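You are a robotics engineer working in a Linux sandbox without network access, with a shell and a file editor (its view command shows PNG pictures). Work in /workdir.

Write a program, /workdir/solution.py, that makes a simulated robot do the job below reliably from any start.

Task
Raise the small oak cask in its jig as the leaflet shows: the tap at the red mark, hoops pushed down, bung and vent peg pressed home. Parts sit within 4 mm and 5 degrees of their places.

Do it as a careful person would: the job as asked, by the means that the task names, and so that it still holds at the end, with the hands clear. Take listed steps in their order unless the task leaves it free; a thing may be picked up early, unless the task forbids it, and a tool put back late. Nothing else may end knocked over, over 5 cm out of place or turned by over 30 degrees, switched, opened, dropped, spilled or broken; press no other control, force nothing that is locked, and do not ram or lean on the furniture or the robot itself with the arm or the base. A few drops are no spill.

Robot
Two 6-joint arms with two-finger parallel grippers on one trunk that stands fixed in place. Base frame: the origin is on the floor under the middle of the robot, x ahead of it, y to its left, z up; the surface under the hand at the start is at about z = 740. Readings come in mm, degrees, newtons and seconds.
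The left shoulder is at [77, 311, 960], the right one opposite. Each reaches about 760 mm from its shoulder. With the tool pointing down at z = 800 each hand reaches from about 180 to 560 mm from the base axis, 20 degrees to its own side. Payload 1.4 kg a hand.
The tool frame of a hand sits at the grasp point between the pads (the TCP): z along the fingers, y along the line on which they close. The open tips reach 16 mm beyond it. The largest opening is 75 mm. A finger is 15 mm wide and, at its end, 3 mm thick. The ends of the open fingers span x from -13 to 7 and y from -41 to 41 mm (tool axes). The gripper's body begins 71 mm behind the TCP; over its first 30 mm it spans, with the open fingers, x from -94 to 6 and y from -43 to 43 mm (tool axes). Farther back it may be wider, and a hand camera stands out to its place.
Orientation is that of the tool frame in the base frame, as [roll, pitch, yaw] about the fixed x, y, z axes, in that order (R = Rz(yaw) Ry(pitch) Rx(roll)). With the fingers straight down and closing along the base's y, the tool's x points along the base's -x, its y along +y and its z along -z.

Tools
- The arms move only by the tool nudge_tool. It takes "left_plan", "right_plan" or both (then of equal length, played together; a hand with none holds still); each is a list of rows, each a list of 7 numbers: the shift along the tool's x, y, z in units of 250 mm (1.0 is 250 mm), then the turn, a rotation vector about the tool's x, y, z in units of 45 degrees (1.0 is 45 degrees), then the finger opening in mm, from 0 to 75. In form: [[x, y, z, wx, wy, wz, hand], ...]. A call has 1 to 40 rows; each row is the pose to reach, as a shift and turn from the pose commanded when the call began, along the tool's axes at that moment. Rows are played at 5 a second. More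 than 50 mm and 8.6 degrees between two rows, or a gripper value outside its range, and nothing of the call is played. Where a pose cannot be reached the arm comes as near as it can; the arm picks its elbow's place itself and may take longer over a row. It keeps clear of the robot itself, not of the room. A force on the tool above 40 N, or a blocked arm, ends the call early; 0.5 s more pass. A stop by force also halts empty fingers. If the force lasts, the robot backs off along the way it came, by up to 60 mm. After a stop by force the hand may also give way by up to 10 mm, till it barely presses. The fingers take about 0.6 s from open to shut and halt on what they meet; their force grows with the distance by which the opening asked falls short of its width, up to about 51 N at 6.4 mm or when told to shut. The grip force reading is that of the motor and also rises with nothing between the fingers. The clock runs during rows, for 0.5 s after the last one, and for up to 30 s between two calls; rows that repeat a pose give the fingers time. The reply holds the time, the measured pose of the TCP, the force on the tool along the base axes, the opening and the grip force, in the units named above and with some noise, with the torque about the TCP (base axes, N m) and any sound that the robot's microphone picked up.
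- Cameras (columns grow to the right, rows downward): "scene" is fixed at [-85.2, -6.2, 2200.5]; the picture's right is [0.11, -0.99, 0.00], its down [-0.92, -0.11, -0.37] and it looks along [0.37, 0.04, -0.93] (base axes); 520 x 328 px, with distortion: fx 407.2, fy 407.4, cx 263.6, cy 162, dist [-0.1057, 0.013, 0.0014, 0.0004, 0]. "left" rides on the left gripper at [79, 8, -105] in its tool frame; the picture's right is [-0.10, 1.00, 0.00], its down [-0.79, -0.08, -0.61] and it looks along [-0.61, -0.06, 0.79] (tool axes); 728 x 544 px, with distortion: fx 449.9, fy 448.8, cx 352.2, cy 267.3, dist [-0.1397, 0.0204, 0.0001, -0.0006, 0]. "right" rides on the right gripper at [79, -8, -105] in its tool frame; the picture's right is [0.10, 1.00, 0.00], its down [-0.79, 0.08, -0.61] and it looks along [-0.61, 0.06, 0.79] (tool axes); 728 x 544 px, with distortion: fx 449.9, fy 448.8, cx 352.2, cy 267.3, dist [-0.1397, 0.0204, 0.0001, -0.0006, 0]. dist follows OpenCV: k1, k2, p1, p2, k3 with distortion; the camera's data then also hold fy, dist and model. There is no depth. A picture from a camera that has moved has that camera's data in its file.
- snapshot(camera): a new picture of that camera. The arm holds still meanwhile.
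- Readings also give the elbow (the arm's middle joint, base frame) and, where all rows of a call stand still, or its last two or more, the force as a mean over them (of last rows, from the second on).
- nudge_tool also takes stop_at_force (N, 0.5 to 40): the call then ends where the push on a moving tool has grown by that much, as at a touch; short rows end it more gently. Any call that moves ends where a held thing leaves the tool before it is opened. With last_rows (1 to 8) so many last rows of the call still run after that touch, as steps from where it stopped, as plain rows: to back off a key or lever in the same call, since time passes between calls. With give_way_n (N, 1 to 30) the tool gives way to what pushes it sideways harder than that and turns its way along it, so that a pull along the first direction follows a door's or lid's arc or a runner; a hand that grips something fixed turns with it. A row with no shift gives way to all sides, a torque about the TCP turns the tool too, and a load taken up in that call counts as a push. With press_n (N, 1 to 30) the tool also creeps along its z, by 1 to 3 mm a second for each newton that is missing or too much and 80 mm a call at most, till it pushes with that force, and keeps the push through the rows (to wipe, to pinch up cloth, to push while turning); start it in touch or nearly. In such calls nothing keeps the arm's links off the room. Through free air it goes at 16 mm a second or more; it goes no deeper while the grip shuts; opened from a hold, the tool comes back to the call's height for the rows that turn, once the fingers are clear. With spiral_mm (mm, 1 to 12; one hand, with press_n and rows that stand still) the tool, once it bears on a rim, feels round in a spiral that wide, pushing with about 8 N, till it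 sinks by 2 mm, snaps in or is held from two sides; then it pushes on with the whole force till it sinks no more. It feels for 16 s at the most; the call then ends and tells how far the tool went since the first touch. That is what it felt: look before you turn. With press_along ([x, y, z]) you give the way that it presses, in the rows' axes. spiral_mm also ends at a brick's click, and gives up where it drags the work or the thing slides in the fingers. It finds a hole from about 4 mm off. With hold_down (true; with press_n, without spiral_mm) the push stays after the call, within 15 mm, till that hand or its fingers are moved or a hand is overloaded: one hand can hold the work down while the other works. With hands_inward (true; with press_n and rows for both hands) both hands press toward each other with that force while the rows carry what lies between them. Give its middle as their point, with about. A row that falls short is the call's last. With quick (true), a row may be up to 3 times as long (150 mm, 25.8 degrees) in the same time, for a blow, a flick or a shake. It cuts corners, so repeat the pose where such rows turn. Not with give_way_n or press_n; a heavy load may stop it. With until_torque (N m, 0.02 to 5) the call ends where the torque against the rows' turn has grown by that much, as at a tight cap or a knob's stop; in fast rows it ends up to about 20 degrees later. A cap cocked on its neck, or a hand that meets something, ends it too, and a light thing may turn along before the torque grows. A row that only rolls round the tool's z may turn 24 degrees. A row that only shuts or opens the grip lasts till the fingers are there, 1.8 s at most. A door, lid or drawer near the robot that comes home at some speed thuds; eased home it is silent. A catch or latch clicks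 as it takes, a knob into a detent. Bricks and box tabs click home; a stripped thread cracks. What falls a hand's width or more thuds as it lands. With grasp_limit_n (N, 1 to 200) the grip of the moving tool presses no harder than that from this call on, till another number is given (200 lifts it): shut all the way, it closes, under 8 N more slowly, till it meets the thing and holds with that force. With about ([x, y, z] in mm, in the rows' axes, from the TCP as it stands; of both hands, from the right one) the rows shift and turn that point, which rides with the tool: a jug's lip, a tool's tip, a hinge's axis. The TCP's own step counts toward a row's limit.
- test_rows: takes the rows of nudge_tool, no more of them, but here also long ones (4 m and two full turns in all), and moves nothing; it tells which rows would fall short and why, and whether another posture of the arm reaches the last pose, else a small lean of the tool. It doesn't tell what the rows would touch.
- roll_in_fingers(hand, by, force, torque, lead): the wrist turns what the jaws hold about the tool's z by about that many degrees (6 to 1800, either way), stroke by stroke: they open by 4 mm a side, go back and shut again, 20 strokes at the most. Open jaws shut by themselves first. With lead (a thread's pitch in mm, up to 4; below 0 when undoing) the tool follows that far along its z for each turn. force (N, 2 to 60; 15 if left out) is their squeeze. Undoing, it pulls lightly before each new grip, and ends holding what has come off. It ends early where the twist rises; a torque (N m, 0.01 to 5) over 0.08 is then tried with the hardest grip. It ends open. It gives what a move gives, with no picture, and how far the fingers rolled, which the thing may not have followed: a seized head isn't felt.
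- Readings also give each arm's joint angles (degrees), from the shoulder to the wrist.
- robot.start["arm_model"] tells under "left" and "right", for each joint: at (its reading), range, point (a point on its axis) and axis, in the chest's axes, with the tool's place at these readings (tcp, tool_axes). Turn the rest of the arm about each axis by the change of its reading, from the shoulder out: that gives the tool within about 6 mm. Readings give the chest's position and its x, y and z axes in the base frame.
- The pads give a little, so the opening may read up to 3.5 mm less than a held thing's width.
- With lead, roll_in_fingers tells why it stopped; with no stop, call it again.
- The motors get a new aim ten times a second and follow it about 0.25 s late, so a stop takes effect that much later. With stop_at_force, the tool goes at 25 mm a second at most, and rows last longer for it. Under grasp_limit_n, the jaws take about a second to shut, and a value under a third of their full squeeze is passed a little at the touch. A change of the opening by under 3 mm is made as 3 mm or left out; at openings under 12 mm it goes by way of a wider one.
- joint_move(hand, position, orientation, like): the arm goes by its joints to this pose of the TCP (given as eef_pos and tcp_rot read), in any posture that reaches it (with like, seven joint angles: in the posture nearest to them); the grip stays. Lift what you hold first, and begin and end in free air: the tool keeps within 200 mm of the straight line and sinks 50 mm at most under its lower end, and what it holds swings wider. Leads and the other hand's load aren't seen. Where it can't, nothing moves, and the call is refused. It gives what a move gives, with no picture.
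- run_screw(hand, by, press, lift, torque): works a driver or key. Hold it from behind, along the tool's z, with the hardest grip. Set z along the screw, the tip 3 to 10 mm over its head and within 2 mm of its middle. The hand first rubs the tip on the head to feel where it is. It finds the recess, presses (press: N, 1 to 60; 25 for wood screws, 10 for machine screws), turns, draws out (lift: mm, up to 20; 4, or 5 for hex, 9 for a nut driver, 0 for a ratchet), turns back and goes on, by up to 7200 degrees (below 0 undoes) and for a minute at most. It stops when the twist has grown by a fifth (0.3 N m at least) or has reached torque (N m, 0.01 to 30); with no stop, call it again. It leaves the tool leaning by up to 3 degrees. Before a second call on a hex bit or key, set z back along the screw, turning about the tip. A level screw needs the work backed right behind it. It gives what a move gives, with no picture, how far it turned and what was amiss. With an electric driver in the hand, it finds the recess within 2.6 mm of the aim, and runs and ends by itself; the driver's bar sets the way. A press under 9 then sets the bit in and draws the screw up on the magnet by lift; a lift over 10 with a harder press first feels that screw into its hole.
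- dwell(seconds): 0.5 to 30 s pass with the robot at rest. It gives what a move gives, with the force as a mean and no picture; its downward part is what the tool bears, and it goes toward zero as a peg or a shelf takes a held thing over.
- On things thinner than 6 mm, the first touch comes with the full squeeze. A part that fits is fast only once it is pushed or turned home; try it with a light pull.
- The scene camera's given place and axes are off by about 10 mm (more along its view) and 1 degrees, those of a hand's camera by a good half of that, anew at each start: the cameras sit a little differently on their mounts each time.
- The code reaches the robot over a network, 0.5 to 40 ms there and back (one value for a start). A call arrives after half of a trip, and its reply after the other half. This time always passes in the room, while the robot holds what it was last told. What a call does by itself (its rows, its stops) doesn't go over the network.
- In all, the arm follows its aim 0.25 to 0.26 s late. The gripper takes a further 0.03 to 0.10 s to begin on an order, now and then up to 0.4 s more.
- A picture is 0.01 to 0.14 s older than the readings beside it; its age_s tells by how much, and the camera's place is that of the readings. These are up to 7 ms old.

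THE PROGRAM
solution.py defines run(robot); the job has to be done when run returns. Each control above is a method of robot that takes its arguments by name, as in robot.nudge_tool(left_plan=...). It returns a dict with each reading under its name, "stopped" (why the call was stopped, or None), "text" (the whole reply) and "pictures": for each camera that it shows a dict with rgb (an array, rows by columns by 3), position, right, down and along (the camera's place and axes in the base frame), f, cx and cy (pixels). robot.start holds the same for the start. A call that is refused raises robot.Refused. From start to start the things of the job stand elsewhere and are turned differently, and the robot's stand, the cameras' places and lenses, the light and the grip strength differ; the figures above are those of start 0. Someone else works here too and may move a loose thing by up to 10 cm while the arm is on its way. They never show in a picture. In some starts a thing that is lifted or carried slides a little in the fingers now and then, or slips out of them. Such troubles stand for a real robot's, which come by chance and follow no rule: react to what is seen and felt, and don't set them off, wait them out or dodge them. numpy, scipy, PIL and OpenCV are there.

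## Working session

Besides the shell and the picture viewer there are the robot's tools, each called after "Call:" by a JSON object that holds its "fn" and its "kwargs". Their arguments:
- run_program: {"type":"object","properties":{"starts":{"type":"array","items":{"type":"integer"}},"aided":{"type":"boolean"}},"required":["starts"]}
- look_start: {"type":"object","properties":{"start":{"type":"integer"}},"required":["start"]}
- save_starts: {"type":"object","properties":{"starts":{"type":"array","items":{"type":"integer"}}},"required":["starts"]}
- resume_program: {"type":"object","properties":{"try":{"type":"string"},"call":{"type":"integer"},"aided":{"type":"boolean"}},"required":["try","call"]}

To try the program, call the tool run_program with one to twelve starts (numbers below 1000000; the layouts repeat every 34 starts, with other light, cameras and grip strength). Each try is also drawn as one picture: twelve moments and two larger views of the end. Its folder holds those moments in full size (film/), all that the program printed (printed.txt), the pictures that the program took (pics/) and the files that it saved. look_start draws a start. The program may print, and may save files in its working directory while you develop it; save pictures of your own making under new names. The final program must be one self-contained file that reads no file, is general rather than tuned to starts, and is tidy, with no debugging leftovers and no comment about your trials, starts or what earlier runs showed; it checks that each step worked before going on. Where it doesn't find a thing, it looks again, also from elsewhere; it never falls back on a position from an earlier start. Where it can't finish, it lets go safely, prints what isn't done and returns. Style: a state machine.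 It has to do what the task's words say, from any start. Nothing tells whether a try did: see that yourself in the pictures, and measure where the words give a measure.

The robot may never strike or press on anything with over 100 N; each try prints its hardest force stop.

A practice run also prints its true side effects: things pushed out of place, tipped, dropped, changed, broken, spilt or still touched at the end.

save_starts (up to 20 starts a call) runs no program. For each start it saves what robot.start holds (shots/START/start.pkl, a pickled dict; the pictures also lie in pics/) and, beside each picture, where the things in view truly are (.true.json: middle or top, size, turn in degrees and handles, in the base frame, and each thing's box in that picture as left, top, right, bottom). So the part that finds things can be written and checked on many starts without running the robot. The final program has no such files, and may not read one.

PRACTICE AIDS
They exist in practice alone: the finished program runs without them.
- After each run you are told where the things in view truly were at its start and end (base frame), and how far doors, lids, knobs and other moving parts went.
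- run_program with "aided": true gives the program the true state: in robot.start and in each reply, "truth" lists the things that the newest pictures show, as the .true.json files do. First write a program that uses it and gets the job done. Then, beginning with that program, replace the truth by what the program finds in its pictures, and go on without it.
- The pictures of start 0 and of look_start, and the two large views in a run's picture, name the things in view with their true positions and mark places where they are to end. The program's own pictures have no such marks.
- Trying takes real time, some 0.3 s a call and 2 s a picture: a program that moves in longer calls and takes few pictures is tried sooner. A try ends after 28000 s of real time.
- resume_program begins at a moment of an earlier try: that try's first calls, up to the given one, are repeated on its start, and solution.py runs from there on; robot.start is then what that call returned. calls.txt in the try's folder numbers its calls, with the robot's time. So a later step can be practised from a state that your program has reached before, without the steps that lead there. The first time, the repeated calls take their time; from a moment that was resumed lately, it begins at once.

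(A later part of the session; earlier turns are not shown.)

```bash
cd /workdir/dev; wc -l src/*; cat src/50_arm*
```

```text
   116 src/10_geom.py
   144 src/20_kin.py
   159 src/30_shape.py
    23 src/35_parts.py
    51 src/36_parts.py
   300 src/40_sight.py
   312 src/50_arm.py
   178 src/60_cell.py
   122 src/65_find.py
    65 src/67_survey.py
   224 src/70_grasp.py
   124 src/75_plan.py
   229 src/80_handle.py
   132 src/82_fetch.py
   108 src/85_steps.py
   226 src/87_top.py
   106 src/89_search.py
   176 src/90_job.py
  2795 total


# ---------------------------------------------------------------- motion

class NoWay(Trouble):
    """No free path was found."""


@lru_cache(60)
def hand_spheres(width):
    """Rows of x, y, z and radius that cover the gripper and its camera in the tool frame."""
    rows = []
    for z, count in ((15, 3), (10, 4), (4, 5), (-3, 5), (-10, 6), (-19, 6), (-31, 5), (-45, 5), (-58, 6)):
        thick, back = [np.interp(-z, -line[:, 2], line[:, k]) for line, k in ((FINGER_FRONT, 1), (FINGER_BACK, 0))]
        radius = max(thick, 2.6) / 2
        rows += [(x, side * (width / 2 + radius), z, radius)
                 for x in np.linspace(7 - radius, back + radius, count) for side in (1, -1)]
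    rows += [(x, y, -75, 16) for x in np.linspace(-83, -5, 5) for y in (-32, -11, 11, 32)]
    rows += [(-76, 0, -95, 26), (-44, 0, -108, 38), (-44, 0, -140, 38), (-85, 0, -166, 42), (82, 0, -109, 27)]
    return np.array(rows + [(x, 0, -113, 15) for x in (0, 18, 36, 54)], float)


def fence(x0, x1, y0, y1, z0, z1):
    return Body("fence", Shape().box(x0, x1, y0, y1, z0, z1, "unknown", False), np.eye(4))


class Arm:
    """One arm: its state, its paths through the room, and their execution against the joints' friction."""

    LEVER = np.array([8.0, 8.0, 6.0, 4.5, 3.5, 2.0])
    STIFFNESS = np.array([80.0, 80.0, 80.0, 10.0, 10.0, 10.0])
    FOLDED = np.array([-25.0, 112.0, 55.0, 0.0, 0.0])
    FRICTION = np.array([0.32, 1.05, 0.55, 0.56, 0.55, 0.43])

    def __init__(self, cell, hand):
        self.cell, self.hand = cell, hand
        self.kinematics = Kinematics(cell.robot.start, hand)
        self.calibration = Calibration(self.kinematics, hand)
        self.local = np.eye(4)
        self.held, self.grip = None, None
        self.read(cell.robot.start)
        self.command, self.opening = self.q.copy(), 75.0
        self.sag = np.array([0.0, -0.15, -0.15, 0.0, 0.0, 0.0])
        self.in_step, self.free, self.push = True, True, np.zeros(3)

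    # state

    def read(self, reply):
        R = Rotation.from_euler("xyz", reply[self.hand + "_tcp_rot"], degrees=True).as_matrix()
        self.q = self.kinematics.solve(pose(R, reply[self.hand + "_eef_pos"]))[0]
        self.width = reply[self.hand + "_width"]
        self.force = np.array(reply[self.hand + "_wrist_force"], float)
        self.carry()

    def carry(self):
        if self.held:
            self.held.pose = self.tool() @ self.grip

    def tool(self, q=None):
        return self.local @ self.calibration.tool(self.q if q is None else q)

    def solve(self, T):
        return self.calibration.solve(inv(self.local) @ T)

    @contextmanager
    def unbiased(self):
        """Sets aside the correction that holds only near the present posture."""
        kept, self.local = self.local, np.eye(4)
        try:
            yield
        finally:
            self.local = kept

    def take(self, body):
        self.held, self.grip = body, None if body is None else inv(self.tool()) @ body.pose

    def bodies(self):
        """The hand and the limbs as things that can hide others from a camera."""
        joints = self.kinematics.forward(self.q)[1]
        limbs, corners = Shape(), 38 * np.array([(1, 1, 0), (1, -1, 0), (-1, 0, 1), (-1, 0, -1)])
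        for a, b in zip(joints[1:4], joints[2:5]):
            limbs.block(np.r_[a + corners, b + corners], "unknown", False)
        return [Body("hand", hand_shape(round(self.width, 1)), self.tool()), Body("arm", limbs, np.eye(4))]

    # clearance

    def spheres(self, q, width=None):
        """Centres and radii of spheres that cover the hand and the arm from the elbow on."""
        rows = hand_spheres(round(max(self.width, self.opening) if width is None else width, 1))
        joints = self.kinematics.forward(q)[1]
        share = np.linspace(0, 1, 7)[:, None]
        fore = joints[..., 2:3, :] + share * (joints[..., 3:4, :] - joints[..., 2:3, :])
        upper = joints[..., 1:2, :] + share[4:6] * (joints[..., 2:3, :] - joints[..., 1:2, :])
        points = np.concatenate([apply(self.tool(q), rows[:, :3]), joints[..., 4:5, :], fore, upper], -2)
        return points, np.r_[rows[:, 3], 42, np.full(9, 46.0)]

    def laden(self, q, width=None):
        """The same spheres, and more for the held thing."""
        points, radii = self.spheres(q, width)
        if not self.held:
            return points, radii
        skin = self.held.shape.skin()
        return np.concatenate([points, apply(self.tool(q) @ self.grip, skin)], -2), np.r_[radii, np.ones(len(skin))]

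    def gaps(self, q, width=None, skip=(), loaded=True):
        """Least distance of the arm and its load from everything else, for each posture."""
        spheres, other = (self.laden if loaded else self.spheres)(q, width), self.cell.other(self)
        gap = self.cell.gaps(*spheres, (self.held, *skip))
        return gap if other in skip else np.minimum(gap, apart(spheres, other.spheres(other.q)) - 25)

    # paths

    def steps(self, a, b, size=12.0):
        count = int((np.abs(b - a) * self.LEVER).sum() / 1.5 / size) + 1
        return a + (b - a) * np.arange(1, count + 1)[:, None] / count

    def climb(self, q, spare, rng):
        """Postures that lead step by step from q up into open space and back toward the shoulder."""
        home, chain, gap = np.r_[q[0], self.FOLDED], [], self.gaps(q[None])[0]
        for _ in range(24):
            trials = q + unit(rng.normal(size=(48, 6)) * [1, 1, 1, 1, 0.6, 0.4]) * np.clip(1.5 * gap, 10, 45) / self.LEVER
            gaps, (points, radii) = self.gaps(trials), self.laden(trials)
            low = (points[..., 2] - radii).min(-1)
            merit = np.minimum(gaps, 30) + 0.6 * np.minimum(low, 950) - 0.3 * norm((trials - home) * self.LEVER)
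            best = np.argmax(merit + 10 * np.minimum(spare(trials, gaps), 1))
            q, gap = trials[best], gaps[best]
            chain.append(q)
            if low[best] > 950 and gap > 30:
                break
        return chain + [home]

    def route(self, goal, margin):
        """Corner postures of a free way to the goal, from a lazily checked road map; None if none is found."""
        ends = np.array([self.q, goal])
        end_gaps, end_points = self.gaps(ends), self.tool(ends)[:, :3, 3]
        least_room = min(3, self.kinematics.room(ends).min() - 0.1)

        def spare(q, gaps):
            away = norm(self.tool(q)[:, None, :3, 3] - end_points)
            need = np.minimum(margin, (end_gaps + max(margin / 90, 0.12) * away - 2).min(1))
            return np.minimum(gaps - need, 5 * (self.kinematics.room(q) - least_room))

        def free(a, b):
            q = self.steps(a, b)
            return all((spare(part, self.gaps(part)) >= 0).all() for part in (q[::5], q))

        if free(*ends):
            return [goal]
        rng, nodes, checked = np.random.default_rng(0), ends, {}
        for _ in range(3):
            nodes = np.concatenate([nodes, *(self.climb(end, spare, rng) for end in ends)])
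            cost = norm((nodes[:, None] - nodes) * self.LEVER) ** 1.1 + 25
            for (i, j), good in checked.items():
                cost[i, j] = cost[j, i] = cost[i, j] * good
            for _ in range(120):
                before, chain = dijkstra(cost, indices=1, return_predecessors=True)[1], [0]
                while chain[-1] != 1 and before[0] >= 0:
                    chain.append(before[chain[-1]])
                for i, j in zip(chain, chain[1:]):
                    if (i, j) not in checked:
                        checked[i, j] = free(nodes[i], nodes[j])
                    if not checked[i, j]:
                        cost[i, j] = cost[j, i] = 0
                        break
                else:
                    if before[0] < 0:
                        break
                    return list(nodes[chain[1:]])
        return None

    def travel(self, goal, opening=None):
        """Goes to a posture round all that is known, slower where it passes close."""
        fine, last = [], self.q
        if opening is not None:
            self.opening = opening
        corners = next(filter(None, (self.route(goal, margin) for margin in (32, 18, 7))), None)
        if corners is None:
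            raise NoWay(f"no free way for the {self.hand} arm")
        for corner in corners:
            part = self.steps(last, corner, 4.0)
            stride = np.clip(ndimage.minimum_filter1d(self.gaps(part), 9) / 4.5, 2, 9)
            mark = np.floor(np.cumsum(1 / stride))
            fine += list(part[:-1][np.diff(mark) > 0]) + [corner]
            last = corner
        self.play(np.array(fine))

    def straight(self, stations, step=8.0):
        """Postures along the straight ways of the tool through one pose or several."""
        poses = [self.tool()]
        for T in np.reshape(stations, (-1, 4, 4)):
            way = untwist(inv(poses[-1]) @ T)
            poses += list(between(poses[-1], T, int(max(norm(way[:3]), 3 * norm(way[3:])) / step) + 1))
        q = self.solve(np.array(poses[1:]))[0]
        if self.kinematics.room(q).min() < min(0.5, self.kinematics.room(self.q) - 0.5) or q[:, 2].min() < min(6, self.q[2] - 1):
            raise Trouble(f"the {self.hand} arm cannot follow a straight way")
        return q

    def slide(self, T, step=8.0):
        self.play(self.straight(T, step))

    # execution

    def send(self, commands, opening=None):
        """Plays commanded postures as rows."""
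        if opening is not None:
            self.opening = float(np.clip(opening, 0, 75))
        limits = self.kinematics.limits + [0.3, -0.3]
        queue, last = [], self.command
        for q in np.clip(commands, limits[:, 0], limits[:, 1]):
            for count in itertools.count(1):
                part = np.linspace(last, q, count + 1)
                tools = self.kinematics.tool(part)
                ways = untwist(inv(tools[:-1]) @ tools[1:])
                if norm(ways[:, :3]).max() < 44 and norm(ways[:, 3:]).max() < 7.5 and np.abs(q - last).max() < 20 * count:
                    break
            queue += list(part[1:])
            last = q
        for first in range(0, len(queue), 40):
            part = np.array(queue[first:first + 40])
            ways = untwist(inv(self.kinematics.tool(self.command)) @ self.kinematics.tool(part)) / np.repeat([250, 45], 3)
            self.nudge(np.c_[ways, np.full(len(part), self.opening)].tolist(), part[-1])

    def nudge(self, rows, end, **options):
        """Plays rows that end at a commanded posture, and raises what went wrong in them."""
        reply = self.cell.note(self.cell.robot.nudge_tool(**{self.hand + "_plan": rows}, **options))
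        self.command, stopped = end, reply["stopped"]
        if stopped:
            self.command, self.in_step = self.q.copy(), False
        elif "out of reach" in reply["text"]:
            self.in_step, resting = False, self.q + self.lead(self.q)
            if self.free and norm((resting - end) * self.LEVER) > 18:
                self.command, stopped = resting, "kept from its pose"
        if self.held and (self.width < 0.8 or "left the tool" in (stopped or "")):
            body, self.held = self.held, None
            raise Trouble(f"the {body.name} has slipped out of the fingers")
        if stopped and not (options and "left the tool" in stopped):
            raise Trouble(f"the {self.hand} arm was {stopped}")

    def deflection(self, force, point, q):
        """How far the joints' commands must lead for a point (tool frame) to push with a force (N)."""
        tool, joints, axes = self.kinematics.forward(q)
        return np.degrees(np.cross(axes, apply(tool, [point]) - joints) @ force / 1000 / self.STIFFNESS)

    def lead(self, q):
        """How far the commands must lie beyond postures for the arm to rest there with its load."""
        if not self.held:
            return self.sag
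        return self.sag + self.deflection(WEIGHTS[self.held.shape] * UP, apply(self.grip, self.held.shape.middle), q)

    def play(self, postures):
        """Moves through postures, leading each joint by as much as its friction holds it back."""
        change = np.diff(np.r_[[self.q], postures], axis=0)
        aims = postures + self.lead(postures)
        commands = aims + 0.85 * self.FRICTION * np.clip(change / 0.1, -1, 1)
        self.free, self.push = True, np.zeros(3)
        self.send([*commands, commands[-1], aims[-1]])

    def ease(self, stations, step=4.0, force=None, point=(0, 0, 0), fade=8, tremor=1.8):
        """Goes straight through poses with a tremor that frees the joints of their friction and then dies away.

        With a force (N), a point given in the tool frame pushes on what it meets. Coming through free air, the
        push begins at the end of the way; otherwise the push that is there passes over into the new one.
        """
        postures, wanted = self.straight(stations, step), np.zeros(3) if force is None else force
        rows = 2 + int(norm(wanted - self.push) / 2)
        if self.free:
            share, present = np.r_[np.zeros(len(postures)), np.arange(1, rows + 1)[:rows * (force is not None)] / rows], 0
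        else:
            share, present = np.linspace(0, 1, max(rows, len(postures)) + 1)[1:], self.command - self.lead(self.q) - self.q
        share = np.r_[share, np.ones(fade + 1)][:, None]
        postures = postures[np.minimum(np.arange(len(share)), len(postures) - 1)]
        aims = postures + self.lead(postures) + share * self.deflection(wanted, point, postures[-1]) + (1 - share) * present
        sizes = np.r_[np.full(len(aims) - fade - 1, tremor), np.linspace(tremor, 0.6, fade), 0]
        self.free, self.push = force is None, wanted
        self.send(aims + (sizes * (-1) ** np.arange(len(sizes)))[:, None] * self.FRICTION * [1, 1, -1, 1, 1, 1])

    def thrust(self, T, force, point):
        """Builds up a hard push at a pose and takes it back in the same call. The robot may end it early as blocked."""
        q, ramp = self.solve(T)[0], np.linspace(0.05, 1, 8)
        self.free, self.push = False, ramp[0] * force
        with suppress(Trouble):
            self.send(q + self.lead(q) + np.r_[ramp[1:], 1, 1, ramp[::-1], ramp[0]][:, None] * self.deflection(force, point, q))

    def settle(self, T, within=1.0, point=(0, 0, 0), tries=3):
        """Eases to T through free air until a point given in the tool frame is where T has it."""
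        for attempt in range(tries):
            self.ease(T, tremor=2.4 if attempt else 2.0)
            if self.in_step:
                self.sag = np.clip(self.sag + np.clip(self.command - self.q - self.lead(self.q), -0.6, 0.6) / 3, -1.2, 1.2)
            else:
                self.command, self.in_step = self.q + self.lead(self.q), True
            error = apply(self.tool(), point) - apply(T, point)
            if norm(error * [1, 1, 0.7]) < within:
                break
        return error

    def set_opening(self, opening):
        self.send([self.command] * 2, opening)

    def shut(self, width, opening=0.0, squeeze=200):
        """Closes the fingers in small steps on a thing of about that width."""
        steps = np.arange(max(width - 3, 12.2, opening + 3), self.opening - 3, 4.5)[::-1]
        self.opening = opening
        self.nudge([[0.0] * 6 + [float(each)] for each in (*steps, opening, opening)], self.command, grasp_limit_n=squeeze)


def apart(first, second):
    """Least distance between one arm's spheres, in many postures, and the other's; the robot wants a berth round the large ones."""
    (a, ra), (b, rb) = [(points, radii + 10 * (radii > 15)) for points, radii in (first, second)]
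    keep_a, keep_b = [(r > 12.5) | (np.arange(len(r)) % 5 == 0) for r in (ra, rb)]
    d = cdist(a[..., keep_a, :].reshape(-1, 3), b[keep_b]) - rb[keep_b]
    return (d.min(1).reshape(a.shape[:-2] + (-1,)) - ra[keep_a]).min(-1)
```

```bash
cd /workdir/dev; cat src/80_handle*
```

```text
# ---------------------------------------------------------------- handling

IN_HAND = np.array([1.3, 1.2, 1.3, 0.5, 1.5, 0.5])
SLIDING = np.array([True, False, True, False, True, False])
STANDING = np.array([0.5, 1.2, 0.4, 0.5, 1.6, 0.8])
IN_GROOVE = np.array([1, 1, 0.3, 0.5, 0.7, 1])
IN_SOCKET = np.array([0.8, 1, 0.3, 0.5, 0.7, 0.2])
BERTH = 62.0        # what a resting arm keeps from a working one


def footing(cell):
    """The jig and what lies at the foot of the cask, as marks for the cameras."""
    return [body for body in cell.group(cell.bodies["jig"]) if body.pose[2, 3] < TABLE + 40 and body not in cell.staves()]


def offset(target, body, point=(0, 0, 0)):
    """How far a point of a body is from where a target pose has it, in the target's axes."""
    return apply(inv(target) @ body.pose, point) - point


def loose_camera(view, middle, doubt, riders=()):
    return Loose(view, doubt * np.array([1, 1, 0.6, 0.16, 0.16, 0.16]), inv(view.pose) @ shift(*middle), riders)


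def align(cell, view, anchors, middle, doubt=3.0):
    """Corrects the pose of a fresh view, and of its arm near a point, against things whose places are known.

    The view is marked as astray if they should show in it but do not.
    """
    arm = cell.arms[view.hand]
    if anchors:
        loose = loose_camera(view, middle, doubt, [arm.held] if arm.held else [])
        results = fit([view], anchors, cell.scene, [loose], [loose]).values()
        if not any(seen(result, 0.55) for result in results):
            loose.set(np.zeros(6))
            view.astray = any(result.count > 12 for result in results)
    arm.local = view.pose @ inv(arm.calibration.tool(view.q) @ arm.calibration.mount())
    return view


def locate(cell, views, anchors, body, sigma, pivot=np.eye(4), doubt=3.0, wider=3.0):
    """Fits a body to fresh views, which are aligned with the anchors. Returns how well it fits; None if it is not seen.

    A poor fit is tried again with a wider sigma. If it stays poor, the body keeps its pose.
    """
    middle, anchors = body.centre(), [anchor for anchor in anchors if anchor is not body]
    for view in views:
        align(cell, view, anchors, middle, doubt)
    trials = [(0.45, None, {thing: thing.pose for thing in (body, *views)})]
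    for freedom, handicap in ((1.0, 0.0), (wider, 0.07)):
        loose = Loose(body, np.multiply(freedom, sigma), pivot)
        cameras = [loose_camera(view, middle, doubt) for view in views if anchors]
        result = fit(views, [*anchors, body], cell.scene, [loose, *cameras], [loose])[body]
        trials.append((result.overall - handicap, result, {thing: thing.pose for thing in (body, *views)}))
        for thing, at in trials[0][2].items():
            thing.pose = at
        if result.overall > 0.8:
            break
    _, result, poses = max(trials, key=lambda trial: trial[0])
    for thing, at in poses.items():
        thing.pose = at
    for view in views:
        align(cell, view, [], middle)
    for arm in cell.arms.values():
        if arm.held is body:
            arm.take(body)
        arm.carry()
    return result


def sight_held(cell, arm, eyes, anchors, doubt=1.0):
    """Corrects where an arm's load is, from the cameras of some arms.

    A load can slide far only in the plane of the pads, and the other arm's camera alone tells little else.
    """
    sigma = doubt * IN_HAND * np.where(SLIDING | (arm in eyes), 1, 0.3)
    views = [cell.look(eye) for eye in eyes]
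    return locate(cell, views, anchors, arm.held, sigma, inv(arm.grip) @ shift(0, 0, 10), wider=1 + 2 * SLIDING)


def go(cell, arm, posture, opening=None):
    """Travels to a posture; the other arm is parked first if it is in the way."""
    other = cell.other(arm)
    arm.local = np.eye(4)
    if not other.held and apart(arm.spheres(posture[None]), other.spheres(other.q))[0] < BERTH:
        cell.park(other)
    try:
        arm.travel(posture, opening)
    except NoWay:
        cell.park(other)
        arm.travel(posture, opening)


def watch(cell, arm, points, skip=(), planned=(), along=np.zeros(3), elevation=(15, 60)):
    """Brings an arm's camera to where it sees the points, clear of the postures planned for the other arm.

    A line of sight that follows the given direction is preferred. If there is no such place, the arm is parked.
    Returns whether it watches.
    """
    other, middle = cell.other(arm), points.mean(0)
    arm.local = np.eye(4)
    for distance in ((180, 300), (280, 430)):
        options = np.r_[[arm.q], cell.viewpoints(arm, middle, distance, elevation, 12000, 170)]
        for posture in planned:
            options = options[apart(arm.spheres(options), other.spheres(posture)) > BERTH] if len(options) else options
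        if not len(options):
            continue
        gaps, shown = arm.gaps(options), cell.visible(arm, options, points, skip).mean(1)
        sight = (arm.tool(options) @ arm.calibration.mount())[:, :3, 3] - middle
        merit = 8 * shown - norm(sight) / 100 - norm((options - arm.q) * arm.LEVER) / 700
        merit += 0.4 * (options == arm.q).all(1) + np.minimum(gaps, 40) / 30 + np.abs(unit(sight[:, :2]) @ along[:2])
        rise = np.degrees(np.arcsin(unit(sight)[:, 2]))
        able = (gaps > 18) & (shown > 0.2) & (rise > elevation[0] - 5) & (rise < elevation[1] + 5)
        for posture in options[able][np.argsort(-merit[able])[:3]]:
            with suppress(NoWay):
                if (posture != arm.q).any():
                    arm.travel(posture, 75)
                return True
    cell.park(arm)
    return False


def reach_for(cell, move):
    """Brings the open fingers round a part, looking at it twice on the way."""
    arm, body, pinch = move.arm, move.body, move.pinch
    in_jig = body.stand is cell.bodies["jig"]
    anchors = footing(cell) if in_jig else cell.group(body.stand)
    go(cell, arm, arm.calibration.solve(raised(body.pose @ move.grasp, pinch.lift))[0], pinch.opening)
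    for height, doubt in ((pinch.depth + 5, 4.0), (0, 1.5)):
        if body.shape in (STAVE, TAP_STAVE) and anchors:
            sigma, pivot = (1 + doubt / 4) * IN_GROOVE if in_jig else IN_SOCKET, shift(*FOOT)
        elif anchors:
            sigma, pivot = [1.5, 1.5, 0.5, 0.6, 0.6, 1], np.eye(4)
        else:
            sigma, pivot = doubt * np.array([1, 1, 0.6, 0.16, 0.16, 0.5]), shift(*apply(move.grasp, [0, 0, 10]))
        view = cell.look(arm)
        if not locate(cell, [view], anchors, body, sigma, pivot, doubt) or view.astray and not in_jig and body.stand is not cell.refound:
            raise Trouble(f"the {body.name} is not where it was")
        arm.settle(raised(body.pose @ move.grasp, height), 1.5 + height / 8, (0, 0, 12), 2 if height else 3)


def grasp(cell, move):
    """Closes the fingers on a part and makes sure that they have it."""
    arm, body, pinch, hold = move.arm, move.body, move.pinch, move.hold
    reach_for(cell, move)
    arm.shut(pinch.width, squeeze=pinch.squeeze)
    if pinch is BY_FACES and not 6 < arm.width < 9.2:
        hold = raised(hold, 3.5 * np.sign(arm.width - 8))
        arm.set_opening(pinch.opening)
        arm.settle(body.pose @ hold, 1.5, (0, 0, 12), 2)
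        arm.shut(pinch.width)
    if not 0.55 * pinch.width - 0.3 < arm.width < pinch.width + 4:
        let_go(arm, pinch)
        raise Trouble(f"the fingers have missed the {body.name}")
    body.pose, body.stand, cell.refound = arm.tool() @ inv(hold), None, None
    arm.take(body)


def pick(cell, move):
    """Takes a part, from where it sits or from the other hand, and lifts it clear."""
    arm, giver, body = move.arm, cell.other(move.arm), move.body
    slot = slot_of(cell, body)
    away = move.pinch.lift * UP if slot is None else body.pose[:3, :3] @ way_in(cell, slot)
    grasp(cell, move)
    if giver.held is body:
        giver.take(None)
        giver.set_opening(65)
        giver.slide(giver.tool() @ shift(0, 0, -35))
    arm.ease(raised(arm.tool(), 24), fade=0)
    arm.slide(raised(arm.tool(), away - 24 * UP))


def bring(cell, move, targets):
    """Carries the held part to above the best of its targets, and returns that one."""
    arm, pinch = move.arm, move.pinch
    for hold in (inv(arm.grip), move.hold):
        index = cheapest(arm, arm.held, pinch, hold[None], np.zeros(1), targets)[2]
        if index is not None:
            go(cell, arm, arm.calibration.solve(raised(targets[index], pinch.lift) @ hold)[0])
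            return targets[index]
    raise Trouble(f"the {arm.held.name} cannot be set down as it is held")


def within_reach(arm, targets, point):
    """The least tip of the held part about one of its points that lets the arm reach all the targets."""
    a, b = grid(*[np.arange(-4, 4.1, 0.5)] * 2)
    tips = shift(*point) @ turn(0, a) @ turn(1, b) @ shift(*-point)
    room = arm.solve(targets[:, None] @ tips @ inv(arm.grip))[1].min(0)
    return tips[np.argmax(np.minimum(room, 5) - 0.7 * np.hypot(a, b))]


def steer(arm, target, point=(0, 0, 0), within=1.0, tries=3):
    """Moves the held part through free air to a pose, with most care for one of its points."""
    arm.settle(target @ inv(arm.grip), within, apply(arm.grip, point), tries)


def bear(arm, target, force, point=(0, 0, 0), fade=2, tremor=1.5):
    """Moves the held part to a pose while one of its points pushes with a force (N, in the pose's axes)."""
    arm.ease(target @ inv(arm.grip), 2.0, target[:3, :3] @ force, apply(arm.grip, point), fade, tremor)


def stir(arm, target, radius, down):
    """Rubs the held part round a pose under a light push, so that it finds its hole."""
    spiral = ring(radius, 0, 12)[np.arange(13) % 12] * np.interp(range(13), [0, 2, 8, 12], [0.3, 1, 1, 0])[:, None]
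    arm.ease(target @ shift(*spiral.T) @ inv(arm.grip), 4.0, -down * UP, arm.grip[:3, 3], 2, 1.5)


def let_go(arm, pinch):
    """Opens the fingers a little and lifts them off. If they jam between other things, they open less."""
    arm.take(None)
    arm.ease(arm.tool(), fade=4, tremor=1.2)
    low, rise = arm.tool(), pinch.depth + 4
    for slack in (RELEASE, 3.5):
        arm.set_opening(pinch.width + slack)
        arm.ease(raised(low, rise), fade=0, tremor=1.5)
        if arm.tool()[2, 3] - low[2, 3] > 0.4 * rise:
            return arm.slide(raised(arm.tool(), pinch.lift - rise))
    raise Trouble(f"the {arm.hand} fingers do not come free")


def back_off(arm):
    """Frees a hand that may be in touch with something: empty fingers open a little, and the hand rises."""
    if not arm.held and arm.opening < 1:
        arm.set_opening(arm.width + RELEASE)
    if arm.gaps(arm.q[None], skip=[arm.cell.other(arm)])[0] < 10:
        with suppress(Trouble):
            arm.slide(raised(arm.tool(), 25))
```

```bash
cd /workdir/dev; cat src/87_top*
```

```text
# ---------------------------------------------------------------- the top of the cask

def leaning(cell, slots, angles):
    return cell.bodies["jig"].pose @ SLOTS[slots] @ shift(*FOOT) @ turn(1, angles) @ shift(*-FOOT)


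def view_cask(cell, marks, elevation):
    """A picture of some points of the cask (jig frame), by the nearest free arm that can take it; aligned with the jig."""
    jig = cell.bodies["jig"]
    for arm in sorted(cell.arms.values(), key=lambda arm: norm(arm.tool()[:2, 3] - jig.pose[:2, 3])):
        if not arm.held and watch(cell, arm, apply(jig.pose, np.r_[marks, ring(110, 14, 4, 45)]), elevation=elevation):
            return align(cell, cell.look(arm), footing(cell), apply(jig.pose, marks.mean(0)))
    raise Trouble("no camera can get a view of the cask")


def rim_lines(cell, view):
    """For each slot, the outward lean at which the bright line of a stave's rim shows best, and how clearly it does."""
    angles, (a, r) = np.arange(-2, 8, 0.2), grid(np.radians(np.linspace(-13, 13, 7)), [58.8, 54.3, 63.8])
    rims = apply(leaning(cell, np.arange(10)[:, None], angles), np.c_[r * np.cos(a), r * np.sin(a), 150 + 0 * r])
    pixels, shown = view.shows(rims.reshape(-1, len(r), 3))
    light, shown = [each.reshape(10, len(angles), 7, 3) for each in (sample(view.light()[1], pixels).mean(-1), shown)]
    ridge = np.sort((light[..., 0] - light[..., 1:].max(-1)) * shown.all(-1), -1)[..., -4]
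    return np.maximum(angles[ridge.argmax(1)], 0), ridge.max(1)


def measure_leans(cell):
    """Gives the staves in the jig the leans that their rims show. Returns those whose rims are not to be seen."""
    unseen = {slot_of(cell, stave): stave for stave in cell.staves() if stave.stand is cell.bodies["jig"]}
    for elevation in ((45, 85), (65, 88), (30, 48)):
        if unseen:
            with suppress(Trouble):
                marks = apply(SLOTS[list(unseen)], ring(72, 152, 24)[[-1, 1]]).reshape(-1, 3)
                leans, clarity = rim_lines(cell, view_cask(cell, marks, elevation))
                for slot in set(np.flatnonzero(clarity > 0.2)) & set(unseen):
                    unseen.pop(slot).pose = leaning(cell, slot, leans[slot])
    return list(unseen.values())


def crown(cell):
    """What stands at the top of the cask, as marks for the cameras."""
    marks = [body for body in cell.group(cell.bodies["jig"]) if body.pose[2, 3] > TABLE + 100]
    return marks if cell.bodies["head"] in marks else marks + cell.staves()


def hover(cell, move, anchors):
    """Lines the held part up just above where it enters the cask. Returns that pose, and the arms that watch."""
    arm, body, other = move.arm, move.body, cell.other(move.arm)
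    target = bring(cell, move, entries(cell, body))
    marks = apply(target, np.r_[ring(body.shape.half[0] + 2, 1, 8), ring(body.shape.half[0] + 2, 12, 8)])
    planned = [arm.q, arm.calibration.solve(raised(target, -10) @ inv(arm.grip))[0]]
    eyes = [other] * watch(cell, other, marks, [body], planned, arm.tool()[:3, 1], (25, 65)) + [arm]
    sight_held(cell, arm, eyes, anchors, 2.0)
    steer(arm, raised(target, 13), within=2.0, tries=2)
    if not sight_held(cell, arm, eyes, anchors, 0.8):
        raise Trouble(f"the {body.name} is not seen in the fingers")
    return target, eyes


def work_in(arm, target, azimuth, steps):
    """Takes the held part through steps that shift and tip it toward an azimuth.

    A step gives the shift, the height, the tip that lowers that side, and the forces toward that side and down;
    without forces it goes through free air. Returns the height that the part has got to.
    """
    side = turn(2, azimuth - heading(target[:, 0]))[:3, 0]
    for out, z, tip, *forces in steps:
        at = tipped(target, azimuth, out, z, tip)
        if forces:
            bear(arm, at, forces[0] * side - forces[1] * UP)
        else:
            steer(arm, at, within=max(z / 2, 2.5), tries=2)
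    return offset(target, arm.held)[2]


def lift_off(cell, arm, target, eyes, anchors):
    """Takes the held part back up after it has failed to go in, and looks at it anew."""
    work_in(arm, target, 0, [(0, max(offset(target, arm.held)[2], -8), 0), (0, 13, 0)])
    sight_held(cell, arm, eyes, anchors)


def hoop_heights(cell, view, hoop):
    """Heights above the jig of a hoop's lower edge along the side that faces a camera, where its colour shows."""
    jig, radius = cell.bodies["jig"].pose, hoop.shape.half[0]
    heights = SEATS[hoop.name] + np.arange(-12, 66 if hoop.shape is COPPER else 30, 0.5)
    a, z = grid(np.radians(heading(apply(inv(jig), view.pose[:3, 3])) + np.linspace(-48, 48, 25)), heights)
    pixels, shown = view.shows(apply(jig, np.c_[radius * np.cos(a), radius * np.sin(a), z]).reshape(25, -1, 3))
    contrast = (TONES[hoop.shape.tubes[0][4]] - TONES[KIND["oak"]]) * [0, 1, 1]
    metal = sample(view.light()[1], pixels) @ TO_TONES @ contrast / (contrast @ contrast)
    step = ndimage.convolve1d(metal, np.repeat([0.1, -0.1], 10), mode="nearest") * ndimage.minimum_filter1d(shown, 21)
    step = step.reshape(5, 5, -1).mean(1)
    return heights[step.argmax(1)][step.max(1) > 0.3]


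def check_hoop(cell, hoop):
    """Makes sure by sight that a hoop is down on its seat."""
    hoop.pose = cell.bodies["jig"].pose @ shift(0, 0, SEATS[hoop.name])
    for elevation in ((15, 40), (45, 60)):
        heights = hoop_heights(cell, view_cask(cell, ring(75, SEATS[hoop.name] + 8, 12), elevation), hoop)
        if len(heights) > 1 and abs(np.median(heights) - SEATS[hoop.name]) < 3.5:
            return
    raise Trouble(f"the {hoop.name} is not seen on its seat")


def check_seated(cell, body, eyes, anchors):
    """Makes sure by sight that the head, the bung or the peg is home."""
    seat = body.pose = cell.bodies["jig"].pose @ shift(0, 0, SEATS[body.name])
    if not seen(locate(cell, [cell.look(eye) for eye in eyes], anchors, body, [1, 1, 2, 1, 1, 0.01]), 0.5) or not is_home(cell, body):
        raise Trouble(f"the {body.name} is not seen on its seat")
    body.pose = seat


def ways_down(cell, arm):
    """Azimuths and depths at which to lower the copper hoop past the staves' ledges: by the fingers, or aslant.

    The tap draws its stave outward, so that side is avoided.
    """
    jig = cell.bodies["jig"].pose
    fingers = heading(arm.tool()[:3, 3] - jig[:3, 3])
    from_tap = wrap(fingers - heading(-jig[:, 0]))
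    ways = [(fingers, 27), (fingers + np.copysign(70, from_tap), 24)]
    return ways if abs(from_tap) > 55 else ways[::-1]


def fit_copper_hoop(cell, move):
    """Hooks the hoop over the staves that lean out, draws it across the others and works it down."""
    arm, hoop, jig, anchors = move.arm, move.body, cell.bodies["jig"], footing(cell)
    target, eyes = hover(cell, move, anchors)
    azimuth, hooked, drawn = plan_hooking(cell)
    work_in(arm, raised(target, hooked), azimuth, [(0, 13, 8), (0, 1, 8)])
    over = work_in(arm, raised(target, drawn), azimuth, [(-1.5, 0, 8, 0, 0), (-1.5, -6, 2.5, 0, 0.2), (-1.5, -15, 0, 0, 0.3)]) < -6.5
    for side, depth in ways_down(cell, arm) if over else ():
        work_in(arm, target, side, [(3, 6 - depth, 2, 0, 0.3), (2, -depth, 6, 0, 0.5)])
        sight_held(cell, arm, eyes[:1], anchors)
        if apply(inv(target) @ hoop.pose, ring(68, 0, 24))[:, 2].min() < -25:
            break
    else:
        lift_off(cell, arm, target, eyes, anchors)
        raise Trouble("the copper hoop has not gone over the staves")
    let_go(arm, move.pinch)
    for stave in cell.staves():
        stave.pose = jig.pose @ SLOTS[slot_of(cell, stave)]
    check_hoop(cell, hoop)


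def fit_top_hoop(cell, move):
    """Hooks the hoop over the rim across from the fingers, and pushes it down."""
    arm, anchors = move.arm, crown(cell)
    target, eyes = hover(cell, move, anchors)
    across = heading(target[:3, 3] - arm.tool()[:3, 3])
    steps = [(5, 13, 5), (5, 1.5, 5), (0, -0.5, 5, -0.6, 0.1), (0, -4, 1.5, -0.5, 0.7), (0, -8, 0, 0, 0.7)]
    for aside in (0, 60, -60):
        if work_in(arm, target, across + aside, steps) < -4.5:
            break
        lift_off(cell, arm, target, eyes, anchors)
    else:
        raise Trouble("the top hoop has not gone over the rim")
    let_go(arm, move.pinch)
    check_hoop(cell, move.body)


def set_head(cell, move):
    """Dips one edge of the head inside the rim, slides it up to the staves and presses it down level."""
    arm, anchors = move.arm, crown(cell)
    target, eyes = hover(cell, move, anchors)
    near = heading(arm.kinematics.base - target[:3, 3])
    steps = [(-5, 10, 5), (-5, 0, 5, 0, 0.2), (0, -2, 5, 0.7, 0.2), (0, -4, 1.5, 0.6, 0.8), (0, -12, 0, 0, 1.5)]
    for aside in (0, 120, -120):
        if work_in(arm, target, near + aside, steps) < -4.5:
            break
        lift_off(cell, arm, target, eyes, anchors)
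    else:
        raise Trouble("the head has not gone inside the rim")
    work_in(arm, target, 0, [(0, -12, 0, 0, 3), (0, -12, 0, 0, 0.5)])
    let_go(arm, move.pinch)
    check_seated(cell, move.body, eyes, anchors)


def in_hole(cell, body):
    """Whether a body is the bung or the peg and stands in its hole, pressed home or not."""
    if body.shape not in (BUNG, PEG):
        return False
    error = offset(cell.bodies["jig"].pose @ shift(0, 0, SEATS[body.name]), body)
    return norm(error[:2]) < 6 and -6 < error[2] < 11 and tilt(body.pose) < 15


def insert_plug(cell, move):
    """Feels the bung or the peg into its hole. One that was picked up lying is let go, to be taken anew from above."""
    arm, plug, anchors = move.arm, move.body, crown(cell)
    target, eyes = hover(cell, move, anchors)
    for _ in range(4):
        steer(arm, raised(target, 5))
        sight_held(cell, arm, eyes, anchors, 0.5)
        steer(arm, raised(target, 4))
        bear(arm, raised(target, -2), -0.8 * UP)
        for radius in (2.5, 5):
            if offset(target, plug)[2] > -2.5:
                stir(arm, raised(target, -2), radius, 0.8)
        bear(arm, raised(target, -3), -4 * UP)
        if offset(target, plug)[2] > -6:
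            arm.thrust(raised(target, -4) @ inv(arm.grip), -15 * UP, arm.grip[:3, 3])
        if cell.snapped or offset(target, plug)[2] < -5:
            break
        lift_off(cell, arm, target, eyes, anchors)
    else:
        raise Trouble(f"the {plug.name} has not found its hole")
    if move.pinch is not PINCHES[plug.shape]:
        let_go(arm, move.pinch)


def press_home(cell, move):
    """Presses the held bung or peg ever harder, until it is heard to snap in; failing that, looks at how deep it sits."""
    arm, plug = move.arm, move.body
    seat = cell.bodies["jig"].pose @ shift(0, 0, SEATS[plug.name])
    seat = seat @ turn(2, heading((inv(seat) @ plug.pose)[:, 0]))
    arm.shut(move.pinch.width)
    for force in (15, 24, 31, 37):
        if arm.held and in_hole(cell, plug) and not cell.snapped:
            arm.thrust(raised(seat, 2) @ inv(arm.grip), -force * UP, arm.grip[:3, 3])
    if not cell.snapped and not in_hole(cell, plug):
        raise Trouble(f"the {plug.name} has left its hole under the push")
    let_go(arm, move.pinch)
    plug.pose = seat
    if not cell.snapped:
        check_seated(cell, plug, [arm], crown(cell))
```

```bash
cd /workdir/dev; cat src/89_search* src/90_job*
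```

```text
# ---------------------------------------------------------------- finding a lost part

SEATED, FLAT, PROPPED = [1.5, 1.5, 1.5, 1, 1, 2], [5, 5, 1, 1, 1, 6], [5, 5, 6, 7, 7, 6]


def follow_stand(cell, views, stand):
    """Checks that a rack or the tray is where it was, or finds where it has been moved with all that sits in it."""
    seats = {body: inv(stand.pose) @ body.pose for body in cell.group(stand)}

    def put(at):
        for body, seat in seats.items():
            body.pose = at @ seat

    moved = candidates(views, stand.shape, heading(stand.pose[:, 0]) + np.arange(-60, 61, 4), stand.pose[:2, 3], (130, 130), 4)
    trials = [(0, stand.pose)]
    for at in [stand.pose] + [at for at, _ in moved]:
        put(at)
        result = refine(cell, views, stand, [4, 4, 0.3, 0.08, 0.08, 3], [body for body in seats if body is not stand])
        trials.append((seen(result) * (result.share + np.mean(result.riders)), stand.pose))
    put(max(trials, key=lambda trial: trial[0])[1])
    cell.refound = stand


def fallen(views, body, middle, reach, count):
    """Guesses at where a part lies, on the table or propped on something low, each with its doubt."""
    guesses = []
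    for roll, pitch in FALLEN.get(body.shape, [(0, 0)]):
        rest = resting(body.shape, roll, pitch)
        yaws, turns = (range(0, 180, 6), [0, 180]) if pitch else ([0], range(0, 180, 36) if body.shape is BOTTOM else [0])
        for at, _ in candidates(views, body.shape, yaws, middle[:2], reach, count, rest):
            for each in at @ inv(rest) @ turn(2, turns) @ rest:
                guesses += [(each, FLAT), (raised(each, 7), PROPPED)]
    return guesses


def recognise(cell, views, body, likely, guesses, favourite=None):
    """Gives a part the pose that fits best, starting from likely poses and mere guesses. Returns whether it is seen."""
    best, least = None, 0.0
    starts = [(at, sigma, True) for at in likely for sigma in (SEATED, PROPPED)] + [(*guess, False) for guess in guesses]
    with cell.without(body):
        for at, sigma, is_likely in starts:
            trial = Body(body.name, body.shape, at)
            result = refine(cell, views, trial, sigma, pivot=inv(at) @ shift(*trial.centre()))
            merit = result.overall - 0.03 * (sigma is PROPPED) + 0.1 * (at is favourite and sigma is SEATED)
            astray = apply(trial.pose, body.shape.corners)[:, 2].min() < TABLE - 5 or off_table(trial.centre())
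            known = any(norm(other.centre() - trial.centre()) < 6 for other in cell.bodies.values())
            clash = not is_likely and clearance(cell, trial, trial.pose[None])[0] < -6
            if seen(result) and result.overall > 0.55 and merit > least and not (astray or known or clash):
                best, least = trial.pose, merit
    body.pose = body.pose if best is None else best
    return best is not None


def look_over(cell, spots):
    """Pictures of some spots from above."""
    views = []
    for arm in sorted(cell.arms.values(), key=lambda arm: -arm.tool()[2, 3]):
        cell.park(arm)
    with cell.wary():
        for arm in cell.arms.values():
            views += filter(None, (look_down(cell, arm, spot) for spot in spots if cell.nearest(spot) is arm))
            cell.park(arm)
    return views


def mask_likes(cell, views, body):
    """Covers in some views the known things that look like a part."""
    likes = [other for other in cell.bodies.values() if other is not body and other.shape in (STAVE, TAP_STAVE, body.shape)]
    for view in views:
        view.cover(apply(other.pose, other.shape.corners) for other in likes)


def look_closely(cell, body):
    """Pictures of a part from two sides."""
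    arm, views = cell.nearest(body.centre()), []
    for along in 3 * ring(1, 0, 4, heading(body.centre() - arm.kinematics.base) + 45)[:2]:
        if watch(cell, arm, apply(body.pose, body.shape.skin()[:16]), [body], along=along, elevation=(35, 65)):
            views.append(cell.look(arm))
    return views


def search(cell, body, stand, origin):
    """Finds a part again: where it was last, back at its origin or in its berth, moved along with its stand, or fallen."""
    middle, earlier, views = body.centre(), [body.pose], []
    if stand is None and body.berth:
        earlier.append(origin)
        stand, origin = body.berth[0], body.berth[0].pose @ body.berth[1]
    rounds = [(middle + ring(80, 0, 3), (middle, (200, 200))), (middle + ring(220, 0, 6, 30), (middle, (380, 380))),
              ([np.array(spot) for sweep in SWEEPS for spots in sweep.values() for spot in spots], WHOLE_TABLE)]
    for spots, region in rounds:
        body.pose, body.stand = origin, stand
        views += look_over(cell, spots)
        if stand not in (None, cell.bodies["jig"]):
            follow_stand(cell, views, stand)
        origin = body.pose
        mask_likes(cell, views, body)
        if recognise(cell, views, body, [origin, *earlier], fallen(views, body, *region, 3), origin):
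            if norm(body.centre() - apply(origin, body.shape.middle)) < 6 and tilt(inv(origin) @ body.pose) < 6:
                return
            body.stand = None
            views += look_closely(cell, body)
            if recognise(cell, views, body, [body.pose], fallen(views, body, body.centre(), (30, 30), 1)):
                return
    raise Trouble(f"the {body.name} cannot be found")


# ---------------------------------------------------------------- the job

PLACERS = {"first iron hoop": lay_in_jig, "bottom": lay_in_jig, "copper hoop": fit_copper_hoop,
           "second iron hoop": fit_top_hoop, "head": set_head, "bung": insert_plug, "peg": insert_plug}
PATIENCE = 7


class Job:
    """The state machine. Each state is a method that does one step and returns the next state.

    survey -> choose -> [arrange | hand_over] -> fetch -> place -> [inspect | press] -> choose ... -> finish
    A trouble leads to recover, and from there back to the step, to search, or in the end to give_up.
    """

    def __init__(self, robot):
        self.cell = Cell(robot)
        self.surveyed, self.move, self.origins = False, None, {}
        self.fewest, self.setbacks, self.arranged, self.trouble = np.inf, 0, 0, None

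    def run(self, state):
        while state:
            try:
                state = state()
            except Exception as trouble:
                self.trouble, self.setbacks = trouble, self.setbacks + 1
                print(f"{state.__name__}: {trouble}")
                state = self.recover if self.setbacks < PATIENCE else self.give_up

    def remaining(self):
        """The parts that are not in place yet, in the leaflet's order."""
        parts = [self.cell.bodies[name] for name in SEATS]
        return [part for part in parts[:2] + self.cell.staves() + parts[2:] if part.stand is not self.cell.bodies["jig"]]

    def carrying(self):
        """The move whose arm has the part in its fingers, if any."""
        moves = filter(None, [self.move, self.move and self.move.lifting])
        return next((move for move in moves if move.arm.held), None)

    def survey(self):
        with self.cell.wary():
            survey(self.cell)
        self.surveyed = True
        return self.choose

    def choose(self):
        cell, parts, self.move, self.origins = self.cell, self.remaining(), None, {}
        if len(parts) < self.fewest:
            self.fewest, self.setbacks, self.arranged = len(parts), 0, 0
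        if not parts:
            return self.finish
        self.move = plan_move(cell, parts[0], entries(cell, parts[0])) if parts[0].name in SEATS else StavePlanner(cell).first_move()
        if self.move is None:
            raise Trouble(f"no arm can put the {parts[0].name} in its place")
        body = self.move.body
        self.origins[body], cell.snapped = (body.stand, body.pose), False
        if not ready(self.move.lifting or self.move):
            return self.arrange
        if in_hole(cell, body):
            return self.press
        return self.hand_over if self.move.lifting else self.fetch

    def arrange(self):
        """Turns, shifts or shoves a part that cannot be taken as it lies."""
        cell, body = self.cell, self.move.body
        self.arranged += 1
        if self.arranged > 2 * PATIENCE:
            raise Trouble(f"the {body.name} cannot be brought within reach")
        turning = body.shape is BOTTOM and plan_turn(cell, body, entries(cell, body))
        if turning:
            square_up(cell, turning)
            return self.choose
        shifting = plan_shift(cell, self.move.lifting or self.move)
        if shifting:
            self.move = shifting
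            return self.fetch
        if body.centre()[2] < TABLE + 50:
            shove(cell, body)
        return self.search

    def hand_over(self):
        """Has the other arm pick up a lying stave and hold it out upright."""
        if not self.carrying():
            pick(self.cell, self.move.lifting)
        offer(self.cell, self.move)
        return self.fetch

    def fetch(self):
        pick(self.cell, self.move)
        return self.place

    def place(self):
        cell, body, jig = self.cell, self.move.body, self.cell.bodies["jig"]
        if self.move.spots is not None:
            lay_down(cell, self.move, self.move.spots)
            return self.choose
        if body.name not in SEATS:
            clear, body.stand = stand_in_slot(cell, self.move), jig
            return self.choose if clear and self.remaining()[0].shape is not COPPER else self.inspect
        PLACERS[body.name](cell, self.move)
        if body.shape in (BUNG, PEG):
            return self.press if self.move.arm.held else self.choose
        body.stand = jig
        return self.choose

    def inspect(self):
        """Looks whether all staves in the jig still stand, and how they lean."""
        carrying = self.carrying()
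        if carrying:
            self.cell.park(carrying.arm)
        missing = measure_leans(self.cell)
        if not missing:
            return self.place if carrying else self.choose
        if carrying:
            set_aside(self.cell, carrying)
        self.origins = {stave: (stave.stand, stave.pose) for stave in missing}
        return self.search

    def press(self):
        if not self.move.arm.held:
            grasp(self.cell, self.move)
        press_home(self.cell, self.move)
        self.move.body.stand = self.cell.bodies["jig"]
        return self.choose

    def recover(self):
        """Lifts the hands clear and decides where to go on. A plug in its hole stays there, as it would lift the head."""
        if not self.surveyed:
            return self.survey
        for arm in self.cell.arms.values():
            if arm.held and in_hole(self.cell, arm.held):
                let_go(arm, self.move.pinch)
            back_off(arm)
        carrying = self.carrying()
        if carrying is None:
            return self.search
        if self.setbacks % 3 == 0:
            set_aside(self.cell, carrying)
            return self.search
        if carrying is not self.move:
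            return self.hand_over
        return self.inspect if carrying.body.shape is COPPER else self.place

    def search(self):
        """Finds the parts that may have left the origins noted for them."""
        for body, origin in list(self.origins.items()):
            last = body.pose
            try:
                search(self.cell, body, *origin)
            except Exception:
                body.pose, body.stand = last, None
                raise
            if is_home(self.cell, body) and not in_hole(self.cell, body):
                body.stand = self.cell.bodies["jig"]
            del self.origins[body]
        return self.choose

    def finish(self):
        """Takes both hands clear of the work."""
        for arm in sorted(self.cell.arms.values(), key=lambda arm: -arm.tool()[2, 3]):
            with suppress(Exception):
                self.cell.park(arm)

    def give_up(self):
        if self.carrying():
            with suppress(Exception):
                set_aside(self.cell, self.carrying())
        undone = ", ".join(part.name for part in self.remaining()) if self.surveyed else "all parts"
        print(f"Giving up: {self.trouble}. Not in place: {undone}.")
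        return self.finish


def run(robot):
    job = Job(robot)
    job.run(job.survey)
```

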